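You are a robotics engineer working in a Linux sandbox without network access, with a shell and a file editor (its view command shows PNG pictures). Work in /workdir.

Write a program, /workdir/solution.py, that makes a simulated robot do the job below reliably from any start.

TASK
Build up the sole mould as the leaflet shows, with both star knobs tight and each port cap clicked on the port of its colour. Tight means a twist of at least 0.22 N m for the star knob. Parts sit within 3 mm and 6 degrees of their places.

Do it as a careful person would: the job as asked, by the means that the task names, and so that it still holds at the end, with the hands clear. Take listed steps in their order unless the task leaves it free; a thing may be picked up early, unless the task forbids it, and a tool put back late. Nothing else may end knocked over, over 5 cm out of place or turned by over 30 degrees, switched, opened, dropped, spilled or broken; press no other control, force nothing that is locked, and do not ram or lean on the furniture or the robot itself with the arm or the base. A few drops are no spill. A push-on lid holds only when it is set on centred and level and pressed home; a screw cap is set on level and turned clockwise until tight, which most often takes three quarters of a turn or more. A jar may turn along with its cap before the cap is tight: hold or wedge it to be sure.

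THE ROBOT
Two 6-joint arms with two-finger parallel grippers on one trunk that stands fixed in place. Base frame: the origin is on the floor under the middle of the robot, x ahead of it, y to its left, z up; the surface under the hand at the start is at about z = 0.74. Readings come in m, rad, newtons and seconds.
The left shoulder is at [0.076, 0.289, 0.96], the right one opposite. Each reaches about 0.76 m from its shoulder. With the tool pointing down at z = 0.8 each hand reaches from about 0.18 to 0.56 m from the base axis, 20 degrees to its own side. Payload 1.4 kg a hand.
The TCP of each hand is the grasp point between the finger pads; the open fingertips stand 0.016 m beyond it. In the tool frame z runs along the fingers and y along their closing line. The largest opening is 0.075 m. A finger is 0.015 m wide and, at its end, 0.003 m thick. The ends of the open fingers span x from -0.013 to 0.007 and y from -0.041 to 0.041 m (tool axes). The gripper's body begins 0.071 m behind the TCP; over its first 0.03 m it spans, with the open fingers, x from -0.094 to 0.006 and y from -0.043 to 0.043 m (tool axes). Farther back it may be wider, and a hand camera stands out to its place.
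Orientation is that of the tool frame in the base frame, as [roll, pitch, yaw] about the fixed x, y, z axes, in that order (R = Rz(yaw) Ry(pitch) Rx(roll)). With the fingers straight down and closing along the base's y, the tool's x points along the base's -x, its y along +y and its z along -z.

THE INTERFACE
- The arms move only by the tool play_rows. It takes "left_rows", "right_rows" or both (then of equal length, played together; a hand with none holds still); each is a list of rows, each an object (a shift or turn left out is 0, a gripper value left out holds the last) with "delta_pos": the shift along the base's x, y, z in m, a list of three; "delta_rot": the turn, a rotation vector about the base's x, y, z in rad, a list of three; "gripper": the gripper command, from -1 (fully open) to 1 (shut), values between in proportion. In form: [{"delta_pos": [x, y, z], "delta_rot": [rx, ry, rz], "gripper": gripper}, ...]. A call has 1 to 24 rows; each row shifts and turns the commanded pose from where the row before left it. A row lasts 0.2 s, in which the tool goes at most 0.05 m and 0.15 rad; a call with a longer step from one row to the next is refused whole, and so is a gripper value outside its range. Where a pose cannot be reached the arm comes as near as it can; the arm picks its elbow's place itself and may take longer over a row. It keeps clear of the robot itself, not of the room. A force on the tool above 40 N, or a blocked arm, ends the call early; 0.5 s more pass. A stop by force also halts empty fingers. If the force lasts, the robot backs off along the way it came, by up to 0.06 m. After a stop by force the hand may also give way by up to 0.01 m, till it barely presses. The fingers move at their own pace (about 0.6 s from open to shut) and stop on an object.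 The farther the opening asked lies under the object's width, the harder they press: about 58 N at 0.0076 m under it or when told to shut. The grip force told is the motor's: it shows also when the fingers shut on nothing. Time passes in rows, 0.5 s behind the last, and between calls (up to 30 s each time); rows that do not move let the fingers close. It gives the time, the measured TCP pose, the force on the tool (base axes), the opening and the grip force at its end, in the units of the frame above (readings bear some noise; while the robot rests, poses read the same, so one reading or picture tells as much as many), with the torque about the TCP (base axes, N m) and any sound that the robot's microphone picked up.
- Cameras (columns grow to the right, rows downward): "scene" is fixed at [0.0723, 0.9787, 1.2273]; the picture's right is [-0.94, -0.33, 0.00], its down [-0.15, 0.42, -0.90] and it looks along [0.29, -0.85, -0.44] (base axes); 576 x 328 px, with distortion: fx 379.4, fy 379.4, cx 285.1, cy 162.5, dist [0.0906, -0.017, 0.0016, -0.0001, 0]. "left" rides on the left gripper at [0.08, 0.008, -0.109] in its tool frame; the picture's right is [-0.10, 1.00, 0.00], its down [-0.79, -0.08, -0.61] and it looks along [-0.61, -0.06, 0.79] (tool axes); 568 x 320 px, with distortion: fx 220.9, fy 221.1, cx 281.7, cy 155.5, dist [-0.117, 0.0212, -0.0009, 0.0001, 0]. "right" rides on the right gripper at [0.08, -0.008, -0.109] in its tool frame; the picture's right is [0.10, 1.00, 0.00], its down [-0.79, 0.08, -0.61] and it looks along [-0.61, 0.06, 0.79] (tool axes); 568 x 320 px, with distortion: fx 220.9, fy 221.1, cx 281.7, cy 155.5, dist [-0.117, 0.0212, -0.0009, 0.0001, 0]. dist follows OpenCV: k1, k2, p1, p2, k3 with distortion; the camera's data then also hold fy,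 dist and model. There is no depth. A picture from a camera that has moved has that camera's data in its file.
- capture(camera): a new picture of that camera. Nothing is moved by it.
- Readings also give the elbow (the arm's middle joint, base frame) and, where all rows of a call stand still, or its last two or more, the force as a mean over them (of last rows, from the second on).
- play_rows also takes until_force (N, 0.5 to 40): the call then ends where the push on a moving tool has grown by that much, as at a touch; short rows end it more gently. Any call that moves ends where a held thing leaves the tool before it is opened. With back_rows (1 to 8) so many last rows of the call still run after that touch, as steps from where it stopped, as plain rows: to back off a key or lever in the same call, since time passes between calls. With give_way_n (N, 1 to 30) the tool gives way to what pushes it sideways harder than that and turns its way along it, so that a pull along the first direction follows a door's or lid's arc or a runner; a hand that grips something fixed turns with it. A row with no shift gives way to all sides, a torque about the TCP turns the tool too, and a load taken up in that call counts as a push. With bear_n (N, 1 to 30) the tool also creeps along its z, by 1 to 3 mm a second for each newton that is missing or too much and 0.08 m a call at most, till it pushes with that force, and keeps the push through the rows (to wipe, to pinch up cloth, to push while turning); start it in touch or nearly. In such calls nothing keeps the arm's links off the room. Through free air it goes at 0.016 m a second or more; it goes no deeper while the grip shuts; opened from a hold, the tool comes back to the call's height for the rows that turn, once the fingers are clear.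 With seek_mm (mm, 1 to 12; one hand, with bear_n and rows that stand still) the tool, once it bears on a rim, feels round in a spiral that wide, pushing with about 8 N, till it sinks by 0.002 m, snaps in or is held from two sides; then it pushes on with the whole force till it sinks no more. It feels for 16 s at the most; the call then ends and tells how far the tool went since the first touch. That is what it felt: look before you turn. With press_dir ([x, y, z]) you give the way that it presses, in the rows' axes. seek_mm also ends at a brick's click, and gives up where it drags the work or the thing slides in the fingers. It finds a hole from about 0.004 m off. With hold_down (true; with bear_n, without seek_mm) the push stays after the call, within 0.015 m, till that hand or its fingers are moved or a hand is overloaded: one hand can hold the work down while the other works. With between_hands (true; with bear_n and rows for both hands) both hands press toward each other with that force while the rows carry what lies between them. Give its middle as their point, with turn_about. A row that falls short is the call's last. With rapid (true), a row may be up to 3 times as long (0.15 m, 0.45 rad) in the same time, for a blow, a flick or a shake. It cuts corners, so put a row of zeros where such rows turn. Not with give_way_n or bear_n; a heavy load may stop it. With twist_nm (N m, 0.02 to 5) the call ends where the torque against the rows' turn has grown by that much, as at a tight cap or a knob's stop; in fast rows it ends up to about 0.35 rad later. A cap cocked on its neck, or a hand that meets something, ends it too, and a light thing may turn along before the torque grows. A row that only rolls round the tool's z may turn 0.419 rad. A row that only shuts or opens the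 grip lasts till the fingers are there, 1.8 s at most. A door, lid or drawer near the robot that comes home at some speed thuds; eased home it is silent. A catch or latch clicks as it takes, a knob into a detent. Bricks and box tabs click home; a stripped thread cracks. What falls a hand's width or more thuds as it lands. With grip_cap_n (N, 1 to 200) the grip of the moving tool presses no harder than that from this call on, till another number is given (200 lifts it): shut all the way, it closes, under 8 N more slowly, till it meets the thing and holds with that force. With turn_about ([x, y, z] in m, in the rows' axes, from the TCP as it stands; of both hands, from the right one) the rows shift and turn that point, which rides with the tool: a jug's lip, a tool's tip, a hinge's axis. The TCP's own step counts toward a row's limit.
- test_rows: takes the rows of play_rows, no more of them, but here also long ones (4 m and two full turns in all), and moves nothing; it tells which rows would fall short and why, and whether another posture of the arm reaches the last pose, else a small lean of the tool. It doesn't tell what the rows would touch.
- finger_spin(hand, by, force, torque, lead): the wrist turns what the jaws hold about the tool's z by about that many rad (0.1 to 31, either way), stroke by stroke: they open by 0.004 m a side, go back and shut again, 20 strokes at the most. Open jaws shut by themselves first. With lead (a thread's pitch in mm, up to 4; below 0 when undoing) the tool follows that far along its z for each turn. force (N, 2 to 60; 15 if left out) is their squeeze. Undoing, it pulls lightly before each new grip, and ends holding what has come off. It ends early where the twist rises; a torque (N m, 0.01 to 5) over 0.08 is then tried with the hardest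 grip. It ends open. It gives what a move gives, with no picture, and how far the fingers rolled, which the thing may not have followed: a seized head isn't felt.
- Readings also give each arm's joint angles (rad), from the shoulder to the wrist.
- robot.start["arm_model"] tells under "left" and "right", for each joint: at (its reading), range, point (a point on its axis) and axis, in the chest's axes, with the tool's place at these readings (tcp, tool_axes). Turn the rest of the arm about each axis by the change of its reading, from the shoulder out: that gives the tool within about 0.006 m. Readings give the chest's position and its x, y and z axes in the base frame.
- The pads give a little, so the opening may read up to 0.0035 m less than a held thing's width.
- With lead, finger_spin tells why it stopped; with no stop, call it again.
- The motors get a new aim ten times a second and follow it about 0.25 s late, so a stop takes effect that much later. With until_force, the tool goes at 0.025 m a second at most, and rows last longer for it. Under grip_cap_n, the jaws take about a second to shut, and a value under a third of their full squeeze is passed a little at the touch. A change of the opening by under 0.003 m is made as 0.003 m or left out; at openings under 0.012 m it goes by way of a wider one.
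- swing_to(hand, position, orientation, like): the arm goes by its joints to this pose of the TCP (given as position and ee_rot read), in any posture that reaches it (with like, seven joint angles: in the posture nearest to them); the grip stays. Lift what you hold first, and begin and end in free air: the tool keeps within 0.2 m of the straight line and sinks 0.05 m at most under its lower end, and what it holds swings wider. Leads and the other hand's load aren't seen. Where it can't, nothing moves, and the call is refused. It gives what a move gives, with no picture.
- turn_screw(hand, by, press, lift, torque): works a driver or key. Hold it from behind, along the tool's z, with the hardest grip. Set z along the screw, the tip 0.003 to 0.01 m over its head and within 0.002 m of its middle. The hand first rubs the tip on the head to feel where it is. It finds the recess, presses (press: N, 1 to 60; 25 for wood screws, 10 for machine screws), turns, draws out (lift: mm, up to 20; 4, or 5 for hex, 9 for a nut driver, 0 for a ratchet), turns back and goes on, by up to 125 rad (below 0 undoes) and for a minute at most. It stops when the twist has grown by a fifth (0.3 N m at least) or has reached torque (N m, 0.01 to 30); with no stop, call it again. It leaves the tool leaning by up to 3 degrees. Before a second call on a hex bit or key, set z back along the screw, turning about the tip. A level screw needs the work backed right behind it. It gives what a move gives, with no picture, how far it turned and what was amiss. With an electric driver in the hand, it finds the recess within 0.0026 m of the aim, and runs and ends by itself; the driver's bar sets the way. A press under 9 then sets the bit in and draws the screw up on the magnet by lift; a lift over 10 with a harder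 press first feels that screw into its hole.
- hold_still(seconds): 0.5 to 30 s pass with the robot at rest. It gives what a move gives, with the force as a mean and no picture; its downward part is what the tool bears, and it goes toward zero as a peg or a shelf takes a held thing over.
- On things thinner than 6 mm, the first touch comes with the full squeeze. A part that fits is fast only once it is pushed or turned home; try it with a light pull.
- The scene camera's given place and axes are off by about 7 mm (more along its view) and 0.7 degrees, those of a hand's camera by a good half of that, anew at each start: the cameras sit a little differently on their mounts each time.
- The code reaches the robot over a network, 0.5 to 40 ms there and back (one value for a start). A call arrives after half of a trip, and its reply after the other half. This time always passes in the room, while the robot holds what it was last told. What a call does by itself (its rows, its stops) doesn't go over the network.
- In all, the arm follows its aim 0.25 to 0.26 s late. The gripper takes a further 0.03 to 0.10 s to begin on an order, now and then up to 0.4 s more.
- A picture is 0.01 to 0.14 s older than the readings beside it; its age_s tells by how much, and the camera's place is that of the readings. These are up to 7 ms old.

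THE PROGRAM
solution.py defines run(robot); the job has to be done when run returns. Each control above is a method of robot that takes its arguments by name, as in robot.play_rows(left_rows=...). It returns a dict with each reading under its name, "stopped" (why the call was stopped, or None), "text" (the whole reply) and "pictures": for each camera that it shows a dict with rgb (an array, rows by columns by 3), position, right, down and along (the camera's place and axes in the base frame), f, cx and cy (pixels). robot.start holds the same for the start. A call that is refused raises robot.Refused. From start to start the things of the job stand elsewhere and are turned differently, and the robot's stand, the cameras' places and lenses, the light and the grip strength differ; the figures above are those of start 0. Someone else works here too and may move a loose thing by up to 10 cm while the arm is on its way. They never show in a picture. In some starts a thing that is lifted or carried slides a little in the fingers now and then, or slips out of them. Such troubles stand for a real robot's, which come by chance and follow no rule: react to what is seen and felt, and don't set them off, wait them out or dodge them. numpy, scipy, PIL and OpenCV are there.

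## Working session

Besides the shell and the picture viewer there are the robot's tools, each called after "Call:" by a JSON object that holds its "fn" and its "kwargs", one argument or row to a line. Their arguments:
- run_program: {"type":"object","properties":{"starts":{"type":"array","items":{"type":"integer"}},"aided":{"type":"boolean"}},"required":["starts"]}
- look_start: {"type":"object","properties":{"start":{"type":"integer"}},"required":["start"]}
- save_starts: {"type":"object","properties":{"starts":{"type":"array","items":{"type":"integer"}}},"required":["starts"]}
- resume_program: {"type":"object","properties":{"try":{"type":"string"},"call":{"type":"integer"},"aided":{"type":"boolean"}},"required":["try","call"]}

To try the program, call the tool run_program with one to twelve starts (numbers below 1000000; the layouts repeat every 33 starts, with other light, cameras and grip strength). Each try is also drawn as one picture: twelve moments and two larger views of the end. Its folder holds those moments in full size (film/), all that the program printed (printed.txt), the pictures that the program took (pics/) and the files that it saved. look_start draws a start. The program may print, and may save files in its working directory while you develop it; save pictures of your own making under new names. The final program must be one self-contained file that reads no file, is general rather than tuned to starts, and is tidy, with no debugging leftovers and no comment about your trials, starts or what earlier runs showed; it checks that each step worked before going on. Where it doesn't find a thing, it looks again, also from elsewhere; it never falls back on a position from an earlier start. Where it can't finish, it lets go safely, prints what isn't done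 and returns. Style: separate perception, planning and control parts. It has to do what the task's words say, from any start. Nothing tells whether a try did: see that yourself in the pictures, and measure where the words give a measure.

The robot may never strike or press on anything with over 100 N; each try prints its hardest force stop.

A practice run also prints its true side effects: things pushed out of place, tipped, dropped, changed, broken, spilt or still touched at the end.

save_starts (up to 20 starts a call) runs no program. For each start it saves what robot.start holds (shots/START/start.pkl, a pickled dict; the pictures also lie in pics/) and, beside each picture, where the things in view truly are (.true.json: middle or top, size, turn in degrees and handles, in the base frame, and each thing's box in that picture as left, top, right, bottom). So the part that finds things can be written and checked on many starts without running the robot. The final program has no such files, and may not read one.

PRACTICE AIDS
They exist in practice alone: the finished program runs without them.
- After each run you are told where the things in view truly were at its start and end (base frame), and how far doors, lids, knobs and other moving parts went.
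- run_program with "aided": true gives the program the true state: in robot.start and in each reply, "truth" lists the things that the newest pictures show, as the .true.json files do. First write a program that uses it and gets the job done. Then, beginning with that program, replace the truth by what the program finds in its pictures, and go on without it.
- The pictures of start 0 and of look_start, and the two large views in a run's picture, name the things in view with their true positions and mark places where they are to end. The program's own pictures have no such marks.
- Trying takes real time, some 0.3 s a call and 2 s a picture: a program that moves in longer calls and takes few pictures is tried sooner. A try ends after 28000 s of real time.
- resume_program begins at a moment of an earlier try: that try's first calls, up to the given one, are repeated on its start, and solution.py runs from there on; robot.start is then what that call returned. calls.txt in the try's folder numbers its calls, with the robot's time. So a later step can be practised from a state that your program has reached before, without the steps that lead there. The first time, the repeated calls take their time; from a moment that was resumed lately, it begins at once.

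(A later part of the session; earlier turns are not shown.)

```bash
cd /workdir && cat src/e_scene.py
```

```text
# Ranges of log(red / green), log(blue / green) and log(green), all relative to the table's colour.
PAINTS = {
    'metal': [(-.04, .08), (-.04, .08), (-1., .8)],
    'steel': [(-.04, .2), (-.27, .08), (-1.1, .5)],
    'brass': [(.07, .4), (-1.6, -.42), (-1.2, .5)],
    'slate': [(-.11, -.01), (.05, .17), (-1.3, -.4)],
    'black': [(-.06, .09), (-.06, .09), (-3, -.85)],
    'red': [(.65, 2.5), (-.5, .4), (-3, 0)],
    'blue': [(-2, -.35), (.33, 1.5), (-2, .2)],
    'wood': [(.12, .45), (-.42, -.12), (-1.5, .2)],
    'table': [(-.04, .04), (-.04, .04), (-.3, .3)],
    'paper': [(.02, .09), (-.12, -.025), (-.5, .4)],
}


def likeness(colours, paint):
    """How well colours, taken relative to the table's, match a paint: from 0 to 1."""
    red, green, blue = np.moveaxis(np.log(colours + .02), -1, 0)
    return np.exp(-.5 * sum(((value - np.clip(value, low, high)) / min((high - low) / 4, .1)) ** 2
                            for value, (low, high) in zip((red - green, blue - green, green), PAINTS[paint])))


def slots(colours):
    """How much a top view shows thin dark lines on a lighter ground: from 0 to 1."""
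    grey = colours[..., 1]
    ground = cv2.morphologyEx(grey, cv2.MORPH_CLOSE, np.ones((3, 3)))
    return np.clip(6 * (1 - grey / (ground + .02)) - .4, 0, 1)


def grid_points(x0, x1, y0, y1, step, z=0.):
    return np.dstack(np.meshgrid(np.arange(x0, x1 + step / 2, step), np.arange(y0, y1 + step / 2, step), z)).reshape(-1, 3)


def doubt_about(T, point, mm, degrees):
    """A doubt given in the base's axes about a point of a body, as the covariance of the body's twist."""
    A = adjoint(inv(T) @ shift(*apply(T, point)))
    return A @ spread(np.array(mm), np.array(degrees)) @ A.T


class Relief:
    """The height of some bodies above each place of the table."""
    CORNER, STEP, CELLS = np.array([-.2, -.8]), 2 * MM, (900, 600)

    def __init__(self, bodies):
        self.height = np.full(self.CELLS, TABLE, np.float32)
        for shape, T in bodies:
            for corners in shape.corners:
                points = apply(T, corners)
                cells = np.clip((points[:, :2] - self.CORNER) / self.STEP, 0, np.array(self.CELLS[::-1]) - 1)
                low, high = cells.min(0).astype(int), cells.max(0).astype(int) + 2
                patch = self.height[low[1]:high[1], low[0]:high[0]]
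                layer = np.zeros_like(patch)
                cv2.fillConvexPoly(layer, cv2.convexHull(np.int32((cells - low) * 16)), float(points[:, 2].max()), shift=4)
                np.maximum(patch, layer, out=patch)

    def widened(self, margin):
        n = 2 * round(abs(margin) / self.STEP) + 1
        wider = copy.copy(self)
        wider.height = (cv2.dilate if margin > 0 else cv2.erode)(self.height, cv2.getStructuringElement(cv2.MORPH_ELLIPSE, (n, n)))
        return wider

    def at(self, points):
        x, y = (np.clip((points[..., k] - self.CORNER[k]) / self.STEP + .5, 0, self.CELLS[1 - k] - 1).astype(np.int32)
                for k in (0, 1))
        return self.height[y, x]

    def clearance(self, poses, points):
        """For each pose, the least height of some points of that frame above the relief."""
        points = np.float32(np.c_[points, np.ones(len(points))])
        least = [np.zeros(0)]
        for k in range(0, len(poses), 400):
            placed = (np.float32(poses[k:k + 400, :3]) @ points.T).transpose(0, 2, 1)
            least.append((placed[..., 2] - self.at(placed)).min(1))
        return np.concatenate(least)

    def levels(self, points):
        """The heights under some points, the most frequent first, without the rare ones."""
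        heights, counts = np.unique(self.at(points), return_counts=True)
        return [float(heights[k]) for k in np.argsort(-counts)[:3] if counts[k] > .04 * len(points)]


class Part:
    """One part of the mould. Its pose is None while it is not known; once seated it follows the base."""

    def __init__(self, kind):
        self.name, self.kind = kind, KINDS[kind]
        self.pose = self.seat = self.hand = None


Find = namedtuple('Find', 'score pose share paint contrast')


class Scene:
    """What is known of the table, and how that is read from the hand cameras' pictures."""
    REGION = (.14, .78, -.46, .8)

    def __init__(self, calibration, kinds):
        self.calibration, self.parts = calibration, [Part(kind) for kind in kinds]
        self.leaflet, self.table, self.whites = None, None, {}

    @property
    def base(self):
        return self.calibration.mark('base')

    def pose_of(self, part):
        return part.pose if part.seat is None else self.base @ part.seat

    def fixtures(self):
        marks = [(LANDMARKS[name], self.calibration.mark(name)) for name in self.calibration.marks]
        return marks + [(part.kind.shape, self.pose_of(part)) for part in self.parts if part.seat is not None]

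    def bodies(self, but=None):
        loose = [p for p in self.parts if p is not but and p.pose is not None and p.seat is None and not p.hand]
        return self.fixtures() + [(p.kind.shape, p.pose) for p in loose]

    def relief(self, but=None):
        return Relief(self.bodies(but) + [(PLATFORM, np.eye(4))] + [(LEAFLET, self.leaflet)] * (self.leaflet is not None))

    def surroundings(self, point, radius, but=None):
        """The solids near a point that may hide something there."""
        pieces = []
        for shape, T in self.bodies(but):
            pieces += [planes @ inv(T) + (0, 0, 0, .3 * MM) for corners, planes in zip(shape.corners, shape.solids.pieces)
                       if (planes @ np.r_[apply(inv(T), point), 1]).max() < radius + .05]
        return Solids(pieces)

    def locate(self, views):
        for view in views:
            self.calibration.locate(view)
            view.white = self.whites.get(view.hand)

    # ---- the landmarks, and the calibration that they give -----------------------------

    def calibrate(self, views):
        self.locate(views)
        for hand in HANDS:
            self.sight_fingers([v for v in views if v.hand == hand])
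        self.calibration.solve(2, robust=False)
        self.locate(views)
        self.find_base(views)
        self.whites = {hand: self.table_colour([v for v in views if v.hand == hand]) for hand in HANDS}
        self.locate(views)
        self.find_boards(views)
        for _ in range(3):
            del self.calibration.sightings[len(HANDS):]
            for view, name in itertools.product(views, LANDMARKS):
                fit = fit_pose([view], LANDMARKS[name], self.calibration.mark(name), spread(2, .5), reaches=(5, 3, 2, 1.5))
                if fit.hits > max(20, .4 * fit.edges):
                    self.calibration.add(view, name, fit)
            self.calibration.solve(3)
            self.locate(views)
        self.calibration.carry_on(0)
        self.find_leaflet(views)
        self.find_table(views)

    def sight_fingers(self, views):
        """The fingers stay put in a hand's pictures, while all else changes."""
        view = copy.copy(views[0])
        view.rgb = np.sort([v.rgb for v in views], 0)[int(.8 * len(views))]
        shape, doubt = gripper_shape(view.width), self.calibration.doubt_of(view, 'fingers')
        T = search_pose([view], shape, view.tool, doubt, own_gripper=False)
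        self.calibration.add(view, 'fingers', fit_pose([view], shape, T, doubt, own_gripper=False))

    @staticmethod
    def table_colour(views):
        colours = []
        for view in views:
            colour, quality = view.look_at(grid_points(.25, .65, -.35, .6, .01, TABLE)[None])
            colour = colour[quality > 0]
            if len(colour):
                colours.append(np.median(colour[colour[:, 1] >= np.percentile(colour[:, 1], 70)], 0))
        return np.median(colours, 0)

    @staticmethod
    def base_fits(view):
        """Good fits of the base that start from a red and a blue spot at the ports' distance."""
        red, green, blue = np.moveaxis(view.rgb.astype(float), 2, 0)
        spots = []
        for mask in ((red > 1.9 * green) & (red > 1.6 * blue) & (red > 60), (blue > 2 * red) & (blue > 1.4 * green) & (blue > 60)):
            _, _, stats, middles = cv2.connectedComponentsWithStats(mask.astype(np.uint8))
            spots.append([m for m, area in zip(middles[1:], stats[1:, 4]) if 15 <= area <= 1500])
        for pair in itertools.product(*spots):
            a, b = view.on_plane(pair, TABLE + BASE_HEIGHT * MM)
            if abs(norm(b - a) / norm(np.subtract(*PORTS.values()) * MM) - 1) < .15:
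                T = flat(*(a + b) / 2, np.arctan2(*(b - a)[1::-1])) @ shift(y=-PORTS['red'][1] * MM)
                T = search_pose([view], LANDMARKS['base'], T, spread(np.array([4, 4, 12]), np.array([3, 3, 1.5])))
                fit = fit_pose([view], LANDMARKS['base'], T, spread(20, 5), reaches=(6, 4, 3, 2, 1.5))
                if fit.hits > max(80, .75 * fit.edges):
                    yield fit

    def find_base(self, views):
        calibration, shape = self.calibration, LANDMARKS['base']
        fits = {view: fit for view in views for fit in self.base_fits(view)}
        if not fits:
            raise Trouble('the mould base is not in sight')
        best = max(fits.values(), key=lambda fit: fit.hits).pose
        calibration.marks['base'] = flat(*best[:2, 3], TABLE + BASE_HEIGHT * MM, yaw_of(best))
        for view, fit in fits.items():
            calibration.add(view, 'base', fit)
        calibration.solve(3, robust=False)
        calibration.solve(2)
        shown = {view: len(Edges(view, shape, self.base, view.blockers).points) for view in views if view not in fits}
        for view in sorted((v for v in shown if shown[v] >= 40), key=shown.get, reverse=True):
            calibration.locate(view)
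            doubt = calibration.doubt_of(view, 'base')
            T = search_pose([view], shape, self.base, doubt) if np.trace(doubt[:3, :3]) > (2 * MM) ** 2 else self.base
            fit = fit_pose([view], shape, T, 4 * doubt + spread(1, .3), reaches=(5, 3, 2, 1.5))
            if fit.hits > max(30, .6 * fit.edges):
                calibration.add(view, 'base', fit)
                calibration.solve(1)
        calibration.solve(3)

    def find_boards(self, views):
        top = TopView(views, self.REGION, TABLE + BOARD_HEIGHT * MM, 4 * MM)
        channels = top.mean(lambda c: likeness(c, 'wood')[..., None] * (c[..., :1] > (0, .75)), 2)
        for name, has_rack in (('parts board', True), ('plates board', False)):
            x, y, _ = LANDMARKS[name].corners[0].max(0)
            points = grid_points(-x - .014, x + .014, -y - .014, y + .014, top.step)
            inside = (abs(points[:, :2]) < (x, y)).all(1)
            weights = np.c_[np.where(inside, 1, -2), 4 * has_rack * inside * (abs(points[:, 0] - RACK_SPRUE[0] * MM) < .015)]
            score, yaw = top.match(channels, lambda a: (apply(turn(2, a), points), weights),
                                   np.arange(-90, 270 if has_rack else 90, 2) * DEG)
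            T = top.peaks(score, yaw, 1, .1)[0][1]
            doubt = doubt_about(T, (0, 0, 0), (8, 8, .01), (.01, .01, 2))
            T = search_pose(views, LANDMARKS[name], T, doubt, blurs=(3, 2))
            T = fit_pose(views, LANDMARKS[name], T, doubt, reaches=(5, 4, 3, 2)).pose
            self.calibration.marks[name] = flat(*T[:2, 3], top.corner[2], yaw_of(T))
            channels[(abs(apply(inv(T), top.points)[..., :2]) < (x + .02, y + .02)).all(-1)] = 0

    def find_leaflet(self, views):
        top = TopView(views, (.4, .85, *self.REGION[2:]), TABLE, 4 * MM)
        points = grid_points(-.03, .03, -.24, .24, top.step)
        weights = np.where((points[:, :1] > 0) & (abs(points[:, 1:2]) < .21), 1., -1.)
        score, yaw = top.match(top.mean(lambda c: likeness(c, 'paper')), lambda a: (apply(turn(2, a), points), weights),
                               np.arange(-40, 41) * DEG)
        score, T = top.peaks(score, yaw, 1, .1)[0]
        self.leaflet = T if score > .15 * (weights > 0).sum() else None

    def follow(self, view, held=Solids([])):
        """Keeps the calibration up to date with a new picture. Gives the base's pose as that picture shows it."""
        self.locate([view])
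        calibration, seen = self.calibration, None
        calibration.carry_on(.004)
        hiding = sum((p.kind.shape.solids.placed(self.pose_of(p), 1.5 * MM) for p in self.parts
                      if not p.hand and self.pose_of(p) is not None), held)
        for name, shape in LANDMARKS.items():
            T, doubt = calibration.mark(name), calibration.doubt_of(view, name)
            fit = fit_pose([view], shape, T, 4 * doubt, hiding, (5, 3, 2, 1.5))
            if fit.hits > max(20, .45 * fit.edges):
                calibration.add(view, name, fit)
                seen = inv(view.camera) @ fit.pose if name == 'base' else seen
            self.debug_follow = getattr(self, 'debug_follow', []) + [(name, fit.hits, fit.edges)]
        calibration.solve()
        self.locate([view])
        return None if seen is None else view.camera @ seen

    # ---- the loose parts -----------------------------------------------------------------

    def best_views(self, views, kind, point, surroundings, count=5):
        """A few near views that show a place, from as different sides as there are."""
        probes = point + np.vstack([np.eye(3), -np.eye(3)[:2]]) * .7 * kind.radius * (1, 1, .3)
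        worth = {v: v.shows(probes, v.blockers + surroundings).mean() ** 2 / norm(v.camera[:3, 3] - point) ** 2 for v in views}
        chosen = []
        while len(chosen) < count and worth and max(worth.values()) > 0:
            chosen.append(max(worth, key=worth.get))
            del worth[chosen[-1]]
            for view in worth:
                worth[view] *= min(1, .5 + norm(unit(view.camera[:3, 3] - point) - unit(chosen[-1].camera[:3, 3] - point)))
        return chosen

    @staticmethod
    def judge(views, kind, fit, surroundings):
        """Rates a fit by its edges, by the colour within them and by how that colour ends at them."""
        points, inner, steps = apply(fit.pose, kind.body), [[0]], [[0]]
        for view in views:
            def like(pixels):
                return likeness(view.sample(view.rgb, pixels[None])[0] / view.white, kind.paint) if len(pixels) else np.zeros(0)

            edges = Edges(view, kind.shape, fit.pose, view.blockers + surroundings)
            inner.append(like(view.project(points[view.shows(points, view.blockers + surroundings)])))
            steps.append(abs(like(edges.pixels + 2 * edges.normals) - like(edges.pixels - 2 * edges.normals)))
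        paint, contrast = np.concatenate(inner).mean(), np.concatenate(steps).mean()
        return Find((fit.hits - .4 * fit.edges) * paint, fit.pose, fit.hits / max(fit.edges, 12), paint, contrast)

    def settle_fit(self, views, kind, T, surroundings, ground):
        """Fits a part that rests near pose T. On uneven ground it may lean."""
        corners = apply(T, kind.corners)
        level = np.ptp(ground.widened(4 * MM).at(corners)) < MM and abs(corners[:, 2].min() - ground.at(corners[0])) < 2 * MM
        finds = [fit_pose(views, kind.shape, T, doubt_about(T, kind.middle, (3, 3, .4), (.4, .4, 8)), surroundings)]
        if not level:
            lean = min(12., .012 / kind.radius / DEG / 2)
            doubt = doubt_about(T, kind.middle, (2.5, 2.5, 3), (lean, lean, min(5., lean)))
            T = search_pose(views, kind.shape, T, doubt, surroundings, (2.5, 1.5, 1))
            finds.append(fit_pose(views, kind.shape, T, doubt, surroundings, (3, 2, 1.5)))
        flat_find, *leaning = (self.judge(views, kind, fit, surroundings) for fit in finds)
        return leaning[0] if leaning and leaning[0].score > 1.1 * flat_find.score + 2 else flat_find

    def examine(self, views, part, spot, yaw, ground):
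        """The best account of a part lying within a centimetre of a spot."""
        kind = part.kind
        levels = ground.levels(spot * (1, 1, 0) + grid_points(-1, 1, -1, 1, .25) * min(kind.radius, .04))
        point = np.r_[spot[:2], levels[0] + kind.middle[2]]
        surroundings = self.surroundings(point, kind.radius, part)
        views = self.best_views(views, kind, point, surroundings)
        shifts, guesses = grid_points(-9, 9, -9, 9, 1.5) * MM, []
        for level, pitch in itertools.product(levels, kind.rests):
            step = min(18 * DEG, 4 * MM / kind.radius)
            for a in kind.yaws(pitch, step) if yaw is None else yaw + step * np.arange(-1, 2):
                T = kind.resting(*spot[:2], level, a, pitch)
                edges = [Edges(v, kind.shape, T, v.blockers + surroundings) for v in views[:3]]
                twists = np.c_[shifts @ T[:3, :3], 0 * shifts]
                score = sum((e.agreement(twists, 1.2) - .2 * len(e.points) for e in edges), 0 * shifts[:, 0])
                guesses.append((score.max(), shift(*shifts[score.argmax()]) @ T))
        guesses.sort(key=lambda guess: -guess[0])
        finds = [self.settle_fit(views, kind, T, surroundings, ground) for score, T in guesses[:3] if score > .6 * guesses[0][0] > 0]
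        return max(finds, key=lambda find: find.score, default=None)

    @staticmethod
    def spots(top, kind):
        """Places, with yaws where they tell, at which a top view looks like a part of this kind."""
        like = top.mean(lambda colours: likeness(colours, kind.paint))[..., 0]
        if kind.slotted or kind.paint not in ('metal', 'steel'):
            marks, size = (top.mean(slots)[..., 0] * like, 5) if kind.slotted else (like, 2)
            marks = marks * top.free
            response = cv2.GaussianBlur(marks, (0, 0), size) - cv2.GaussianBlur(marks, (0, 0), 4 * size)
            peaks = top.peaks(response * top.free, 0 * response, 4 if kind.slotted else 6, .02)
            yield from ((T[:3, 3], None) for score, T in peaks if score > max(.07, .25 * peaks[0][0]))
        if kind.paint in ('metal', 'steel', 'slate'):
            pitch = np.pi / 2 * (kind.paint == 'steel')

            def template(yaw):
                T = kind.resting(0, 0, 0, yaw, pitch)
                points, tangents = kind.shape.outline(apply(inv(T), (0, 0, 1)))
                edges = np.c_[-doubled((tangents @ T[:3, :3].T)[:, :2]), np.zeros(len(points))] / len(points)
                return apply(T, np.vstack([points, kind.body])), np.vstack([edges, [(0, 0, .2 / len(kind.body))] * len(kind.body)])

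            channels = np.dstack([top.field * top.free[..., None], like])
            score, yaw = top.match(channels, template, kind.yaws(pitch, 2 * top.step / kind.radius))
            yield from ((T[:3, 3], yaw_of(T) if kind.symmetry else None)
                        for score, T in top.peaks(score * top.free, yaw, 3, .02) if score > .35)

    def top_views(self, views, region, ground):
        """A fine top view for the small parts and a coarse one for the large, without what is known there."""
        tops = [TopView(views, region, TABLE + z * MM, step * MM) for z, step in ((17, 2), (29, 3.5))]
        for top in tops:
            top.free = top.seen & self.on_table(top.points, 0)
            for port in PORTS.values():
                top.free &= norm((apply(inv(self.base), top.points) - np.r_[port, 0] * MM)[..., :2]) > .016
            steps = cv2.morphologyEx(ground.at(top.points), cv2.MORPH_GRADIENT, np.ones((7, 7))) > MM
            top.field = top.mean(lambda colours: edge_field(170 * colours, 1.2), 2)
            top.field *= (np.where(steps, .4, 1) * self.on_table(top.points, .012))[..., None]
        return tops

    def on_table(self, points, margin):
        inside = (points[..., :2] @ self.table[:, :2].T + self.table[:, 2]).max(-1) < -margin
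        if self.leaflet is not None:
            x, y, _ = np.moveaxis(apply(inv(self.leaflet), points), -1, 0)
            inside &= (x < -margin) | (abs(y) > .225 + margin)
        return inside

    def find_table(self, views):
        top = TopView(views, self.REGION, TABLE, 5 * MM)
        bare = top.mean(lambda colours: likeness(colours, 'table'))[..., 0] > .5
        bare = cv2.morphologyEx(np.uint8(bare), cv2.MORPH_OPEN, np.ones((5, 5))) > 0
        marks = [apply(T, shape.corners[0]) for shape, T in self.fixtures()]
        self.table = hull(np.vstack([top.points[bare]] + marks)[:, :2])

    def rack_places(self, name):
        places = {'pin': [(*p, 0) for p in RACK_PINS], 'sprue': [(*RACK_SPRUE, RACK_HEIGHT - 8)]}.get(name, [])
        return [self.calibration.mark('parts board') @ shift(*np.array(p) * MM) for p in places]

    def confirm(self, views, part, T, doubt):
        """Fits a part where it is expected."""
        point = apply(T, part.kind.middle)
        surroundings = self.surroundings(point, part.kind.radius, part)
        views = self.best_views(views, part.kind, point, surroundings)
        return self.judge(views, part.kind, fit_pose(views, part.kind.shape, T, doubt, surroundings), surroundings)

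    def in_hand(self, view, kind, held, doubt):
        """Fits a part between the fingers; held is its expected pose in the tool frame."""
        fit = fit_pose([view], kind.shape, view.tool @ held, doubt)
        find = self.judge([view], kind, fit, Solids([]))
        return find._replace(pose=inv(view.tool) @ fit.pose)

    def taken(self, kind, T):
        """Whether something else is known to be there."""
        points = apply(T, kind.body)
        others = [(p.kind, self.pose_of(p)) for p in self.parts if not p.hand and self.pose_of(p) is not None]
        return any((other.shape.solids.placed(U).distance(points) < 0).mean() > .25
                   or (kind.shape.solids.placed(T).distance(apply(U, other.body)) < 0).mean() > .25 for other, U in others)

    def search(self, views, region=REGION):
        """Looks in some pictures for all parts whose place is not known, for the large ones first."""
        ground = Relief(self.fixtures())
        tops = self.top_views(views, region, ground)
        self.debug = []
        for name, kind in sorted(KINDS.items(), key=lambda item: -np.ptp(item[1].corners[:, :2])):
            missing = [p for p in self.parts if p.name == name and self.pose_of(p) is None and not p.hand]
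            if missing:
                self.assign(missing, [self.confirm(views, missing[0], T, doubt_about(T, (0, 0, 0), (1.5, 1.5, .4), (1.5, 1.5, 1)))
                                      for T in self.rack_places(name)])
            if missing:
                top = tops[int(kind.radius > .05)]
                finds = []
                for spot, yaw in self.spots(top, kind):
                    good = [f for f in finds if f and kind.accepts(f, .1) and not self.taken(kind, f.pose)]
                    if yaw is not None and len(good) >= len(missing):
                        break
                    if not any(norm((apply(f.pose, kind.middle) - spot)[:2]) < .012 for f in good):
                        finds.append(self.examine(views, missing[0], spot, yaw, ground))
                self.assign(missing, finds)
            for part in self.parts:
                if part.name == name and part.pose is not None:
                    for top in tops:
                        near = norm(top.points - apply(part.pose, kind.middle)) < kind.radius + .02
                        top.free[near] &= kind.shape.solids.placed(part.pose).distance(top.points[near] * (1, 1, 0) + apply(part.pose, kind.middle) * (0, 0, 1)) > 2 * MM

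    def assign(self, missing, finds):
        """Gives the best finds to the missing parts of a kind, and takes those off the list."""
        self.debug += [(missing[0].name, f) for f in finds if f]
        for find in sorted(filter(None, finds), key=lambda find: -find.share * min(find.paint, .7) * (1 + find.contrast)):
            if missing and missing[0].kind.accepts(find) and not self.taken(missing[0].kind, find.pose):
                missing.pop().pose = find.pose
```

```bash
cd /workdir && cat src/f_planning.py src/h_job.py
```

```text
# ======================================================================================
# Planning
# ======================================================================================

HOVER = 40 * MM
Grasp = namedtuple('Grasp', 'tool contact width cost')      # tool and contact are poses in the part's frame


def opening_for(width):
    return min(OPEN, width + 18 * MM)


@functools.cache
def grasps_for(kind):
    """The ways to hold a part: each grip, from each direction round the closing line, more or less deep."""
    reach = 180 if len(kind.rests) > 1 else 45
    grasps = []
    for (grip, width), side in itertools.product(kind.grips, (0, np.pi) if kind.symmetry else (0,)):
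        skins = np.vstack([gripper_skin(opening_for(width)), gripper_skin(width + 8 * MM)])
        for angle, depth in itertools.product(np.arange(-reach, reach + 1, 7.5), (3, 8, 11, 13)):
            contact = grip @ turn(2, side) @ tool_pose((0, 0, 0), 0, angle * DEG)
            tool = contact @ shift(z=-depth * MM)
            if angle > -180 and kind.shape.solids.distance(apply(tool, skins)).min() > 1.5 * MM:
                grasps.append(Grasp(tool, contact, width, (depth / 16) ** 2))
    return grasps


def spins_of(kind):
    """Turns about its z axis that leave a part as it was."""
    count = kind.symmetry or 24
    return np.array([turn(2, 2 * np.pi * k / count) for k in range(count)])


def levelled(kind, T):
    """The same pose of a round part, with its y axis level."""
    return T if kind.symmetry or lean_of(T) < 3 * DEG else T @ turn(2, np.arctan2(T[2, 1], T[2, 0]))


class Planner:
    """Rates tool poses and finds ways for the arms, against the scene as it stands."""

    def __init__(self, scene, but=None):
        self.scene, self.calibration = scene, scene.calibration
        self.relief = scene.relief(but)
        self.near, self.wide = self.relief.widened(2 * MM), self.relief.widened(12 * MM)

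    def costs(self, hand, tools, skin, steep=58 * DEG, hover=HOVER):
        """What it costs to come down to each of a stack of tool poses; infinite where that cannot be."""
        linkage, flat_tools = self.calibration.linkages[hand], tools.reshape(-1, 4, 4)
        tilt = np.arccos(np.clip(-flat_tools[:, 2, 2], -1, 1))
        cost = np.where(tilt < steep, (tilt / (35 * DEG)) ** 2, np.inf)
        for lift in (0, hover):
            ok = np.isfinite(cost)
            cost[ok] += linkage.strain(self.calibration.angles(hand, shift(z=lift) @ flat_tools[ok])) / 2
        for relief, points, least, ease in ((self.near, skin[skin[:, 2] > -12 * MM], 1.2 * MM, 1.5 * MM),
                                            (self.near, skin[skin[:, 2] <= -12 * MM], 3 * MM, 5 * MM)):
            ok = np.isfinite(cost)
            room = relief.clearance(flat_tools[ok], points) - least
            cost[ok] += np.where(room > 0, np.maximum(1 - room / ease, 0) ** 2, np.inf)
        return cost.reshape(tools.shape[:-2])

    def raised(self, hand, q, lift):
        """A posture with the tool that much higher, drawn in and tilted where the arm needs it."""
        linkage = self.calibration.linkages[hand]
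        T, inward = linkage.frames(q)[-1], -np.array([np.cos(q[0]), np.sin(q[0]), 0])
        for pull in np.arange(0, .15, .005):
            higher = linkage.angles(shift(*inward * pull) @ shift(z=lift) @ T)
            if higher[2] > min(q[2], linkage.LOW[2]) - 1e-6:
                return np.clip(higher, np.minimum(linkage.LOW, q), np.maximum(linkage.HIGH, q))
        return q

    def clear(self, hand, postures, points):
        tools = np.array([self.calibration.true_frames(hand, q, 0)[-1] for q in postures])
        return self.wide.clearance(tools, points).min() > 14 * MM

    def way(self, hand, start, goal, points):
        """Postures that lead from one posture to another, over everything; points ride on the tool."""
        lifts = [next((h for h in np.arange(0, .16, .01) if self.clear(hand, [self.raised(hand, q, h)], points)), .1)
                 for q in (start, goal)]
        for more, detour in itertools.product(np.arange(0, .15, .02), (False, True)):
            up, down = ([self.raised(hand, q, h) for h in np.linspace(0, lift + more, 1 + int(np.ceil((lift + more) / .03)))]
                        for q, lift in zip((start, goal), lifts))
            middle = [np.r_[q[0], .25, 1.5, 1.2, q[4:]] for q in (up[-1], down[-1])] * detour
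            across = [up[-1], *middle, down[-1]]
            if self.clear(hand, np.vstack([np.linspace(a, b, 3 + int(norm(b - a) / .06)) for a, b in zip(across, across[1:])]), points):
                return up + middle + down[::-1]
        raise Trouble(f'no clear way for the {hand} arm')

    def viewpoints(self, point, distance, hands=HANDS):
        """Tool poses from which a hand's camera sees a point at about that distance, with their costs."""
        found = []
        for hand in hands:
            camera = self.calibration.mount(hand)
            aims = [shift(*-apply(camera, unit(np.array([x, -.22, 1])) * distance)) for x in (-.4, 0, .4)]
            tools = np.array([tool_pose(point, yaw * DEG, tilt * DEG) @ aim for aim in aims
                              for yaw in range(0, 360, 15) for tilt in range(-30, 31, 10)])
            cost = self.costs(hand, tools, gripper_skin(OPEN), hover=0)
            cost[self.wide.clearance(tools, gripper_skin(OPEN)) < 15 * MM] = np.inf
            found += [(c, hand, T, unit((T @ camera)[:3, 3] - point)) for c, T in zip(cost, tools) if np.isfinite(c)]
        return found


class Route:
    """How a part gets to its seat: at once, or by way of free spots where it is set down and taken anew."""
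    REGRASP = 3.

    def __init__(self, planner, part, seat):
        self.planner, self.part, self.kind, self.seat = planner, part, part.kind, seat
        self.grasps = grasps_for(self.kind)
        self.stations = self.onward = None

    def rate(self, hand, poses, grasps):
        """Costs by pose of the part and by grasp; poses is a stack for all grasps, or one for each."""
        tools = poses.reshape(len(poses), -1, 4, 4) @ np.array([g.tool for g in grasps])
        cost, widths = np.empty(tools.shape[:2]), np.array([g.width for g in grasps])
        for width in set(widths):
            cost[:, widths == width] = self.planner.costs(hand, tools[:, widths == width], gripper_skin(opening_for(width)))
        return cost

    def free_spots(self, T):
        """Level places, not too close together, that have room for the part in the attitude of pose T."""
        planner, radius = self.planner, self.kind.radius
        outline = hull(apply(T, self.kind.corners)[:, :2])
        foot = grid_points(-radius, radius, -radius, radius, min(radius / 3, .012))
        foot = foot[(foot[:, :2] @ outline[:, :2].T + outline[:, 2]).max(1) < 4 * MM]
        points, under = self.places, self.places[:, None] + foot
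        free = (planner.wide.at(under).max(1) < points[:, 2] + MM) & (self.sunk.at(under).min(1) > points[:, 2] - MM)
        points, spots = points[free], []
        points = points[planner.scene.on_table(points[:, None] + foot, .02).all(1)]
        while len(points) and len(spots) < 8:
            spots.append(points[0])
            points = points[norm(points - points[0]) > .06]
        return spots

    def list_places(self):
        """Points on the table and the boards; the uncrowded ones between the arms come first."""
        relief = self.planner.relief
        points = grid_points(.24, .56, -.3, .6, .01)
        points[:, 2] = relief.at(points)
        points = points[points[:, 2] < TABLE + (BOARD_HEIGHT + 1) * MM]
        crowding = (relief.at(points[:, None] + grid_points(-.05, .05, -.05, .05, .01)) - points[:, 2:]).clip(0, .03).mean(1)
        self.places = points[np.argsort(norm(points[:, :2] - (.35, 0)) + 30 * crowding)]
        self.sunk = relief.widened(-6 * MM)

    def leaning(self, T, grasp):
        """The pose in which a part is let go so that it comes to rest at T; it may lean to spare the hand a steep tilt."""
        contact = T @ grasp.contact
        tilt = np.arctan2(-contact[2, 0], -contact[2, 2])
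        lean = np.sign(tilt) * np.clip(abs(tilt) - 30 * DEG, 0, self.kind.leeway)
        if not lean:
            return T
        leant = contact @ turn(1, lean) @ inv(grasp.contact)
        return shift(z=apply(T, self.kind.corners)[:, 2].min() - apply(leant, self.kind.corners)[:, 2].min()) @ leant

    def put_costs(self, hand, grasps):
        """For each station and grasp, the cost and the pose of setting the part down there."""
        costs, poses = [], []
        for variants in self.stations:
            origin = shift(*variants[0][:3, 3])
            key = variants[0][:3, :3].round(4).tobytes(), id(grasps)
            if key not in self.leans:
                self.leans[key] = np.array([[inv(origin) @ self.leaning(T, g) if (T @ g.tool)[2, 2] < -.25 else inv(origin) @ T
                                             for g in grasps] for T in variants])
            options = origin @ self.leans[key]
            cost = self.rate(hand, options, grasps) + 3 * np.arccos(np.clip((options[..., 2, :3] * variants[:, None, 2, :3]).sum(-1), -1, 1))
            costs.append(cost.min(0))
            poses.append(options[cost.argmin(0), np.arange(len(grasps))])
        return np.array(costs), np.array(poses)

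    def plan_stations(self):
        """Finds what it costs to go on from each free spot, with up to two more stops."""
        kind, spins, self.stations, self.leans = self.kind, spins_of(self.kind), [], {}
        upside_down = self.part.pose is not None and self.part.pose[2, 2] < -.5
        self.list_places()
        for pitch in (0, np.pi / 2) if upside_down else (0,):
            for yaw in kind.yaws(pitch, 30 * DEG if pitch or kind.symmetry == 1 else np.pi):
                T = kind.resting(0, 0, 0, yaw, pitch)
                variants = T @ (spins[::12] if pitch and not kind.symmetry else spins)
                self.stations += [shift(*spot) @ variants for spot in self.free_spots(T)]
        if not self.stations:
            raise Trouble('no free spot on the table')
        own = np.array([g.cost for g in self.grasps])
        take = {h: np.array([self.rate(h, T, self.grasps).min(0) for T in self.stations]) + own for h in HANDS}
        put = {h: self.put_costs(h, self.grasps)[0] for h in HANDS}
        for _ in range(3):
            self.onward = self.REGRASP + np.min([(take[h] + self.holding[h]).min(1) for h in HANDS], 0)
            self.holding = {h: np.minimum(self.holding[h], (put[h] + self.onward[:, None]).min(0)) for h in HANDS}

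    def seat_costs(self, hand, grasps):
        """Costs by spin and grasp. A push along the fingers is the surest."""
        slant = np.array([np.arccos(np.clip(-g.tool[2, 2], -1, 1)) for g in grasps])
        return self.rate(hand, self.seat @ spins_of(self.kind), grasps) + (slant / (30 * DEG)) ** 2

    def pick(self):
        """The hand, the part's pose and the grasp to begin with."""
        poses = levelled(self.kind, self.part.pose) @ spins_of(self.kind)
        first = {h: self.rate(h, poses, self.grasps) + [g.cost for g in self.grasps] for h in HANDS}
        self.holding = {h: self.seat_costs(h, self.grasps).min(0) for h in HANDS}
        if min((first[h] + self.holding[h]).min() for h in HANDS) > self.REGRASP + 1:
            self.plan_stations()
        hand = min(HANDS, key=lambda h: (first[h] + self.holding[h]).min())
        total = first[hand] + self.holding[hand]
        if not np.isfinite(total.min()):
            raise Trouble(f'no way to take the {self.part.name} to its seat')
        spin, index = np.unravel_index(total.argmin(), total.shape)
        self.total = total.min()
        return hand, poses[spin], self.grasps[index]

    def put(self, hand, grasp, may_seat=True):
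        """Where a held part goes next: whether that is its seat, and its pose there."""
        seat = self.seat_costs(hand, [grasp])[:, 0] + (0 if may_seat else np.inf)
        if self.stations is None and not np.isfinite(seat.min()):
            self.plan_stations()
        if self.stations is not None:
            self.leans = {}
            cost, poses = self.put_costs(hand, [grasp])
            total = cost[:, 0] + np.minimum(self.onward, 50)
            if total.min() < seat.min():
                return False, poses[total.argmin(), 0]
        if not np.isfinite(seat.min()):
            raise Trouble(f'no place to put the {self.part.name}')
        return True, self.seat @ spins_of(self.kind)[seat.argmin()]


# ======================================================================================
# The job
# ======================================================================================

# Tool poses (x, y, z, yaw, tilt) from which each hand surveys the table; the last one is its place of rest.
SURVEY = {
    'right': [(.30, -.22, .90, 0, -15), (.38, -.22, .90, 0, -10), (.46, -.22, .90, 0, 0), (.54, -.20, .90, 0, 18),
              (.48, -.05, .90, 0, 18), (.39, -.05, .90, 0, 0), (.31, -.04, .90, 0, -15), (.32, .07, .94, 30, 12),
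              (.40, .04, .92, 100, 10), (.33, .0, .95, 110, 0), (.42, -.12, .92, 90, -10), (.40, -.16, .90, -80, -10),
              (.30, -.44, .95, -30, 0)],
    'left': [(.30, .14, .93, 0, -15), (.40, .14, .93, 0, -3), (.50, .14, .92, 0, 15), (.42, .08, .92, 60, -5),
             (.51, .30, .92, 0, 10), (.40, .30, .96, 0, -4), (.30, .32, .93, 0, -15), (.38, .30, .92, 80, -10),
             (.30, .50, .93, 0, -10), (.39, .50, .93, 0, 0), (.48, .50, .92, 0, 15), (.42, .42, .92, -70, -5),
             (.34, .30, .93, -60, -10), (.28, .52, .95, 35, 0)],
}


def survey_pose(x, y, z, yaw, tilt):
    return tool_pose((x, y, z), yaw * DEG, tilt * DEG)


class Job:
    def __init__(self, robot):
        start = robot.start
        calibration = Calibration({hand: Linkage(hand, start['chest position']) for hand in HANDS},
                                  {hand: inv(read_pose(start, hand)) @ picture_pose(start['pictures'][hand]) for hand in HANDS})
        self.scene = Scene(calibration, [step.kind for step in STEPS])
        self.arms = {hand: Arm(robot, hand, calibration) for hand in HANDS}
        self.working = None

    def note(self, *words):
        print(*words)

    def keep(self, *things):
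        pass

    # ---- getting about ---------------------------------------------------------------------

    def survey(self):
        views = []
        self.arms['right'].follow([self.arms['right'].linkage.angles(survey_pose(*SURVEY['right'][-1]))])
        for hand in HANDS:
            arm = self.arms[hand]
            for place in SURVEY[hand]:
                arm.follow([arm.linkage.angles(survey_pose(*place))])
                views.append(arm.look())
        self.scene.calibrate(views)
        self.scene.search(views)

    def travel(self, hand, T, part=None, held=None):
        """Takes an arm to a pose over everything, after the other arm has gone to rest."""
        if self.working not in (None, hand):
            self.rest()
        self.working, arm = hand, self.arms[hand]
        points = gripper_skin(round(arm.width, 3))
        if part:
            radius = part.kind.radius
            inner = grid_points(-radius, radius, -radius, radius, .012, part.kind.corners[:, 2].min())
            inner = inner[part.kind.shape.solids.distance(inner) < 8 * MM]
            points = np.vstack([points, apply(held, np.vstack([part.kind.corners, inner]))])
        way = Planner(self.scene).way(hand, arm.posture, arm.posture_for(T), points)
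        arm.follow(way[1:] if len(way) > 1 else way, .6 if part else 1.)

    def rest(self):
        if self.working:
            self.travel(self.working, survey_pose(*SURVEY[self.working][-1]))
        self.working = None

    def look(self, hand, part=None, held=None):
        view = self.arms[hand].look()
        self.scene.locate([view])
        hiding = part.kind.shape.solids.placed(view.tool @ held, 2 * MM) if part else Solids([])
        view.base = self.scene.follow(view, hiding)
        return view

    def close_views(self, point, count=2, distance=.175):
        """Pictures of a place from near by and from different sides."""
        options, views, ways = Planner(self.scene).viewpoints(point, distance), [], []
        for _ in range(count if options else 0):
            def cost(option):
                strain, hand, T, way = option
                arm = self.arms[hand]
                alike = sum(3 * max(0, 1 - norm(way - other)) for other in ways)
                return (strain + alike + (np.arccos(way[2]) / DEG - 38) ** 2 / 300 + .5 * (hand != self.working)
                        + .1 * norm(arm.calibration.angles(hand, T) - arm.posture))

            _, hand, T, way = min(options, key=cost)
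            if self.arms[hand].width < OPEN - 5 * MM and False:
                self.arms[hand].open()
            self.travel(hand, T)
            views.append(self.look(hand))
            ways.append(way)
        self.scene.locate(views)
        return views

    # ---- finding a part ----------------------------------------------------------------------

    def inspect(self, part):
        """Looks closely where a part was last seen, and takes its pose from there."""
        kind, scene = part.kind, self.scene
        spot = apply(part.pose, kind.middle)
        views = self.close_views(spot, 2, max(.175, 2 * kind.radius))
        known = scene.confirm(views, part, part.pose, doubt_about(part.pose, kind.middle, (2, 2, .5), (1, 1, 2)))
        anew = scene.examine(views, part, spot, yaw_of(part.pose) if kind.symmetry == 1 else None, Relief(scene.fixtures()))
        find = anew if anew and anew.score > known.score else known
        self.note('  inspect', part.name, f'{known.share:.2f}', anew and f'{anew.share:.2f}', f'paint {find.paint:.2f} lean {lean_of(find.pose) / DEG:.0f}',
                  (apply(find.pose, kind.middle) - spot).round(4) * 1e3)
        self.keep('inspect', part.name, views, find.pose)
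        part.pose = find.pose if kind.accepts(find) else None
        return part.pose is not None

    def locate(self, part):
        if part.pose is None or not self.inspect(part):
            raise Trouble(f'the {part.name} is not to be seen')

    # ---- taking and placing --------------------------------------------------------------------

    def take(self, part, hand, T, grasp):
        """Picks a part up. Gives its pose in the tool frame."""
        arm, kind, scene = self.arms[hand], part.kind, self.scene
        self.travel(hand, shift(z=HOVER) @ T @ grasp.tool)
        arm.open(opening_for(grasp.width) if grasp.width > .04 else grasp.width + 30 * MM)
        view = self.look(hand)
        find = scene.confirm([view], part, T, doubt_about(T, kind.middle, (1, 1, .3), (.3, .3, 1)))
        self.note('  before', f'{find.share:.2f}', (difference(find.pose, T) * [1e3, 1e3, 1e3, 57, 57, 57]).round(1))
        self.keep('before', part.name, [view], find.pose)
        if not kind.accepts(find, -.1):
            raise Trouble(f'the {part.name} is no longer there')
        T = find.pose
        arm.open(opening_for(grasp.width))
        arm.line(shift(z=12 * MM) @ T @ grasp.tool)
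        arm.line(shift(z=3 * MM) @ T @ grasp.tool, 5 * MM)
        arm.settle(T @ grasp.tool, .7 * MM)
        held = inv(arm.tool) @ T
        self.note('  at grasp', (difference(T @ grasp.tool, arm.tool) * [1e3, 1e3, 1e3, 57, 57, 57]).round(1))
        width = arm.close(kind.force)
        self.note('  width', width, grasp.width, arm.reply[hand + '_grip_force'])
        if not -6 * MM < width - grasp.width < 5 * MM:
            arm.open(opening_for(grasp.width))
            raise Trouble(f'the fingers missed the {part.name}')
        part.hand, arm.held_width, arm.load = hand, width, kind.mass
        held = shift(y=-(held @ grasp.contact)[1, 3]) @ held
        arm.line(shift(z=HOVER if part.name != 'pin' else HOVER) @ arm.tool, 8 * MM)
        return self.in_hand(part, held, grasp, (1, .5, .5), (1.5, 2, 3))[0]

    def in_hand(self, part, held, grasp, mm, degrees):
        """Looks at a held part. Gives its pose in the tool frame, and the base's pose if that shows."""
        view = self.look(part.hand, part, held)
        A = adjoint(inv(held) @ shift(*(held @ grasp.contact)[:3, 3]))
        find = self.scene.in_hand(view, part.kind, held, A @ spread(np.array(mm), np.array(degrees)) @ A.T)
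        self.note('  in hand', f'{find.share:.2f}', (difference(find.pose @ grasp.contact, held @ grasp.contact) * [1e3, 1e3, 1e3, 57, 57, 57]).round(1),
                  'width', view.width, 'base', None if view.base is None else (difference(view.base, self.scene.base) * [1e3, 1e3, 1e3, 57, 57, 57]).round(1))
        self.keep('hand', part.name, [view], view.tool @ find.pose)
        return find.pose, view.base

    def let_go(self, part, grasp, held):
        arm = self.arms[part.hand]
        part.pose, part.hand = arm.tool @ held, None
        arm.open(grasp.width + 14 * MM)
        arm.line(shift(z=HOVER) @ arm.tool, 10 * MM)

    def set_down(self, part, T, held, grasp):
        arm = self.arms[part.hand]
        self.travel(part.hand, shift(z=25 * MM) @ T @ inv(held), part, held)
        held, _ = self.in_hand(part, held, grasp, (.5, .3, .5), (.5, 1, 1))
        arm.line(shift(z=5 * MM) @ T @ inv(held))
        arm.settle(shift(z=2 * MM) @ T @ inv(held), .7 * MM)
        arm.line(shift(z=-1 * MM) @ T @ inv(held), 2 * MM)
        self.note('  set down', (difference(T, arm.tool @ held) * [1e3, 1e3, 1e3, 57, 57, 57]).round(1))
        self.let_go(part, grasp, held)
        middle = apply(part.pose, part.kind.middle)
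        pitch = min(part.kind.rests, key=lambda p: abs(p - lean_of(T)))
        part.pose = part.kind.resting(*middle[:2], apply(T, part.kind.corners)[:, 2].min(),
                                      np.arctan2(-T[1, 2], -T[0, 2]) if np.sin(pitch) > .1 else yaw_of(T), pitch)

    def insert(self, part, step, T, held, grasp):
        arm, scene = self.arms[part.hand], self.scene
        seat = shift(z=-step.release) @ inv(scene.base) @ T
        self.travel(part.hand, shift(z=step.entry + 22 * MM) @ scene.base @ seat @ inv(held), part, held)
        base = scene.base
        for gap in (10, 3):
            arm.line(shift(z=step.entry + gap * MM) @ base @ seat @ inv(held), 5 * MM)
            held, seen = self.in_hand(part, held, grasp, (.5, .3, .5), (.5, 1, 1))
            base = scene.base if seen is None else seen
        goal = base @ seat @ inv(held)
        arm.settle(shift(z=step.entry + 1.5 * MM) @ goal, .4 * MM, 4)
        self.note('  over seat', (difference(shift(z=step.entry) @ goal, arm.tool) * [1e3, 1e3, 1e3, 57, 57, 57]).round(1))
        self.push_in(part, step, goal)
        self.keep('seated', part.name, [self.look(part.hand, part, held)], arm.tool @ held)
        self.let_go(part, grasp, held)
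        part.seat = seat

    def push_in(self, part, step, goal):
        arm = self.arms[part.hand]
        for z in np.r_[np.arange(step.entry - 3 * MM, step.release, -6 * MM), step.release - 2 * MM]:
            stopped = arm.line(shift(z=z) @ goal, 3 * MM, until_force=12)
            self.note(f'   to {z * 1e3:.0f}', (difference(arm.tool, goal) * [1e3, 1e3, 1e3, 57, 57, 57]).round(1), arm.reply[arm.hand + '_wrist_force'], stopped)
            if stopped:
                break

    def install(self, step):
        part = next(p for p in self.scene.parts if p.name == step.kind and p.seat is None)
        for _ in range(4):
            self.locate(part)
            route = Route(Planner(self.scene, part), part, self.scene.base @ shift(z=step.release) @ step.seat)
            hand, T, grasp = route.pick()
            self.note(part.name, hand, f'cost {route.total:.1f}', 'tilt', round(np.arccos(-(T @ grasp.tool)[2, 2]) / DEG))
            held = self.take(part, hand, T, grasp)
            grasp = grasp._replace(tool=inv(held))
            at_seat, T = route.put(hand, grasp)
            if at_seat:
                return self.insert(part, step, T, held, grasp)
            self.set_down(part, T, held, grasp)
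```

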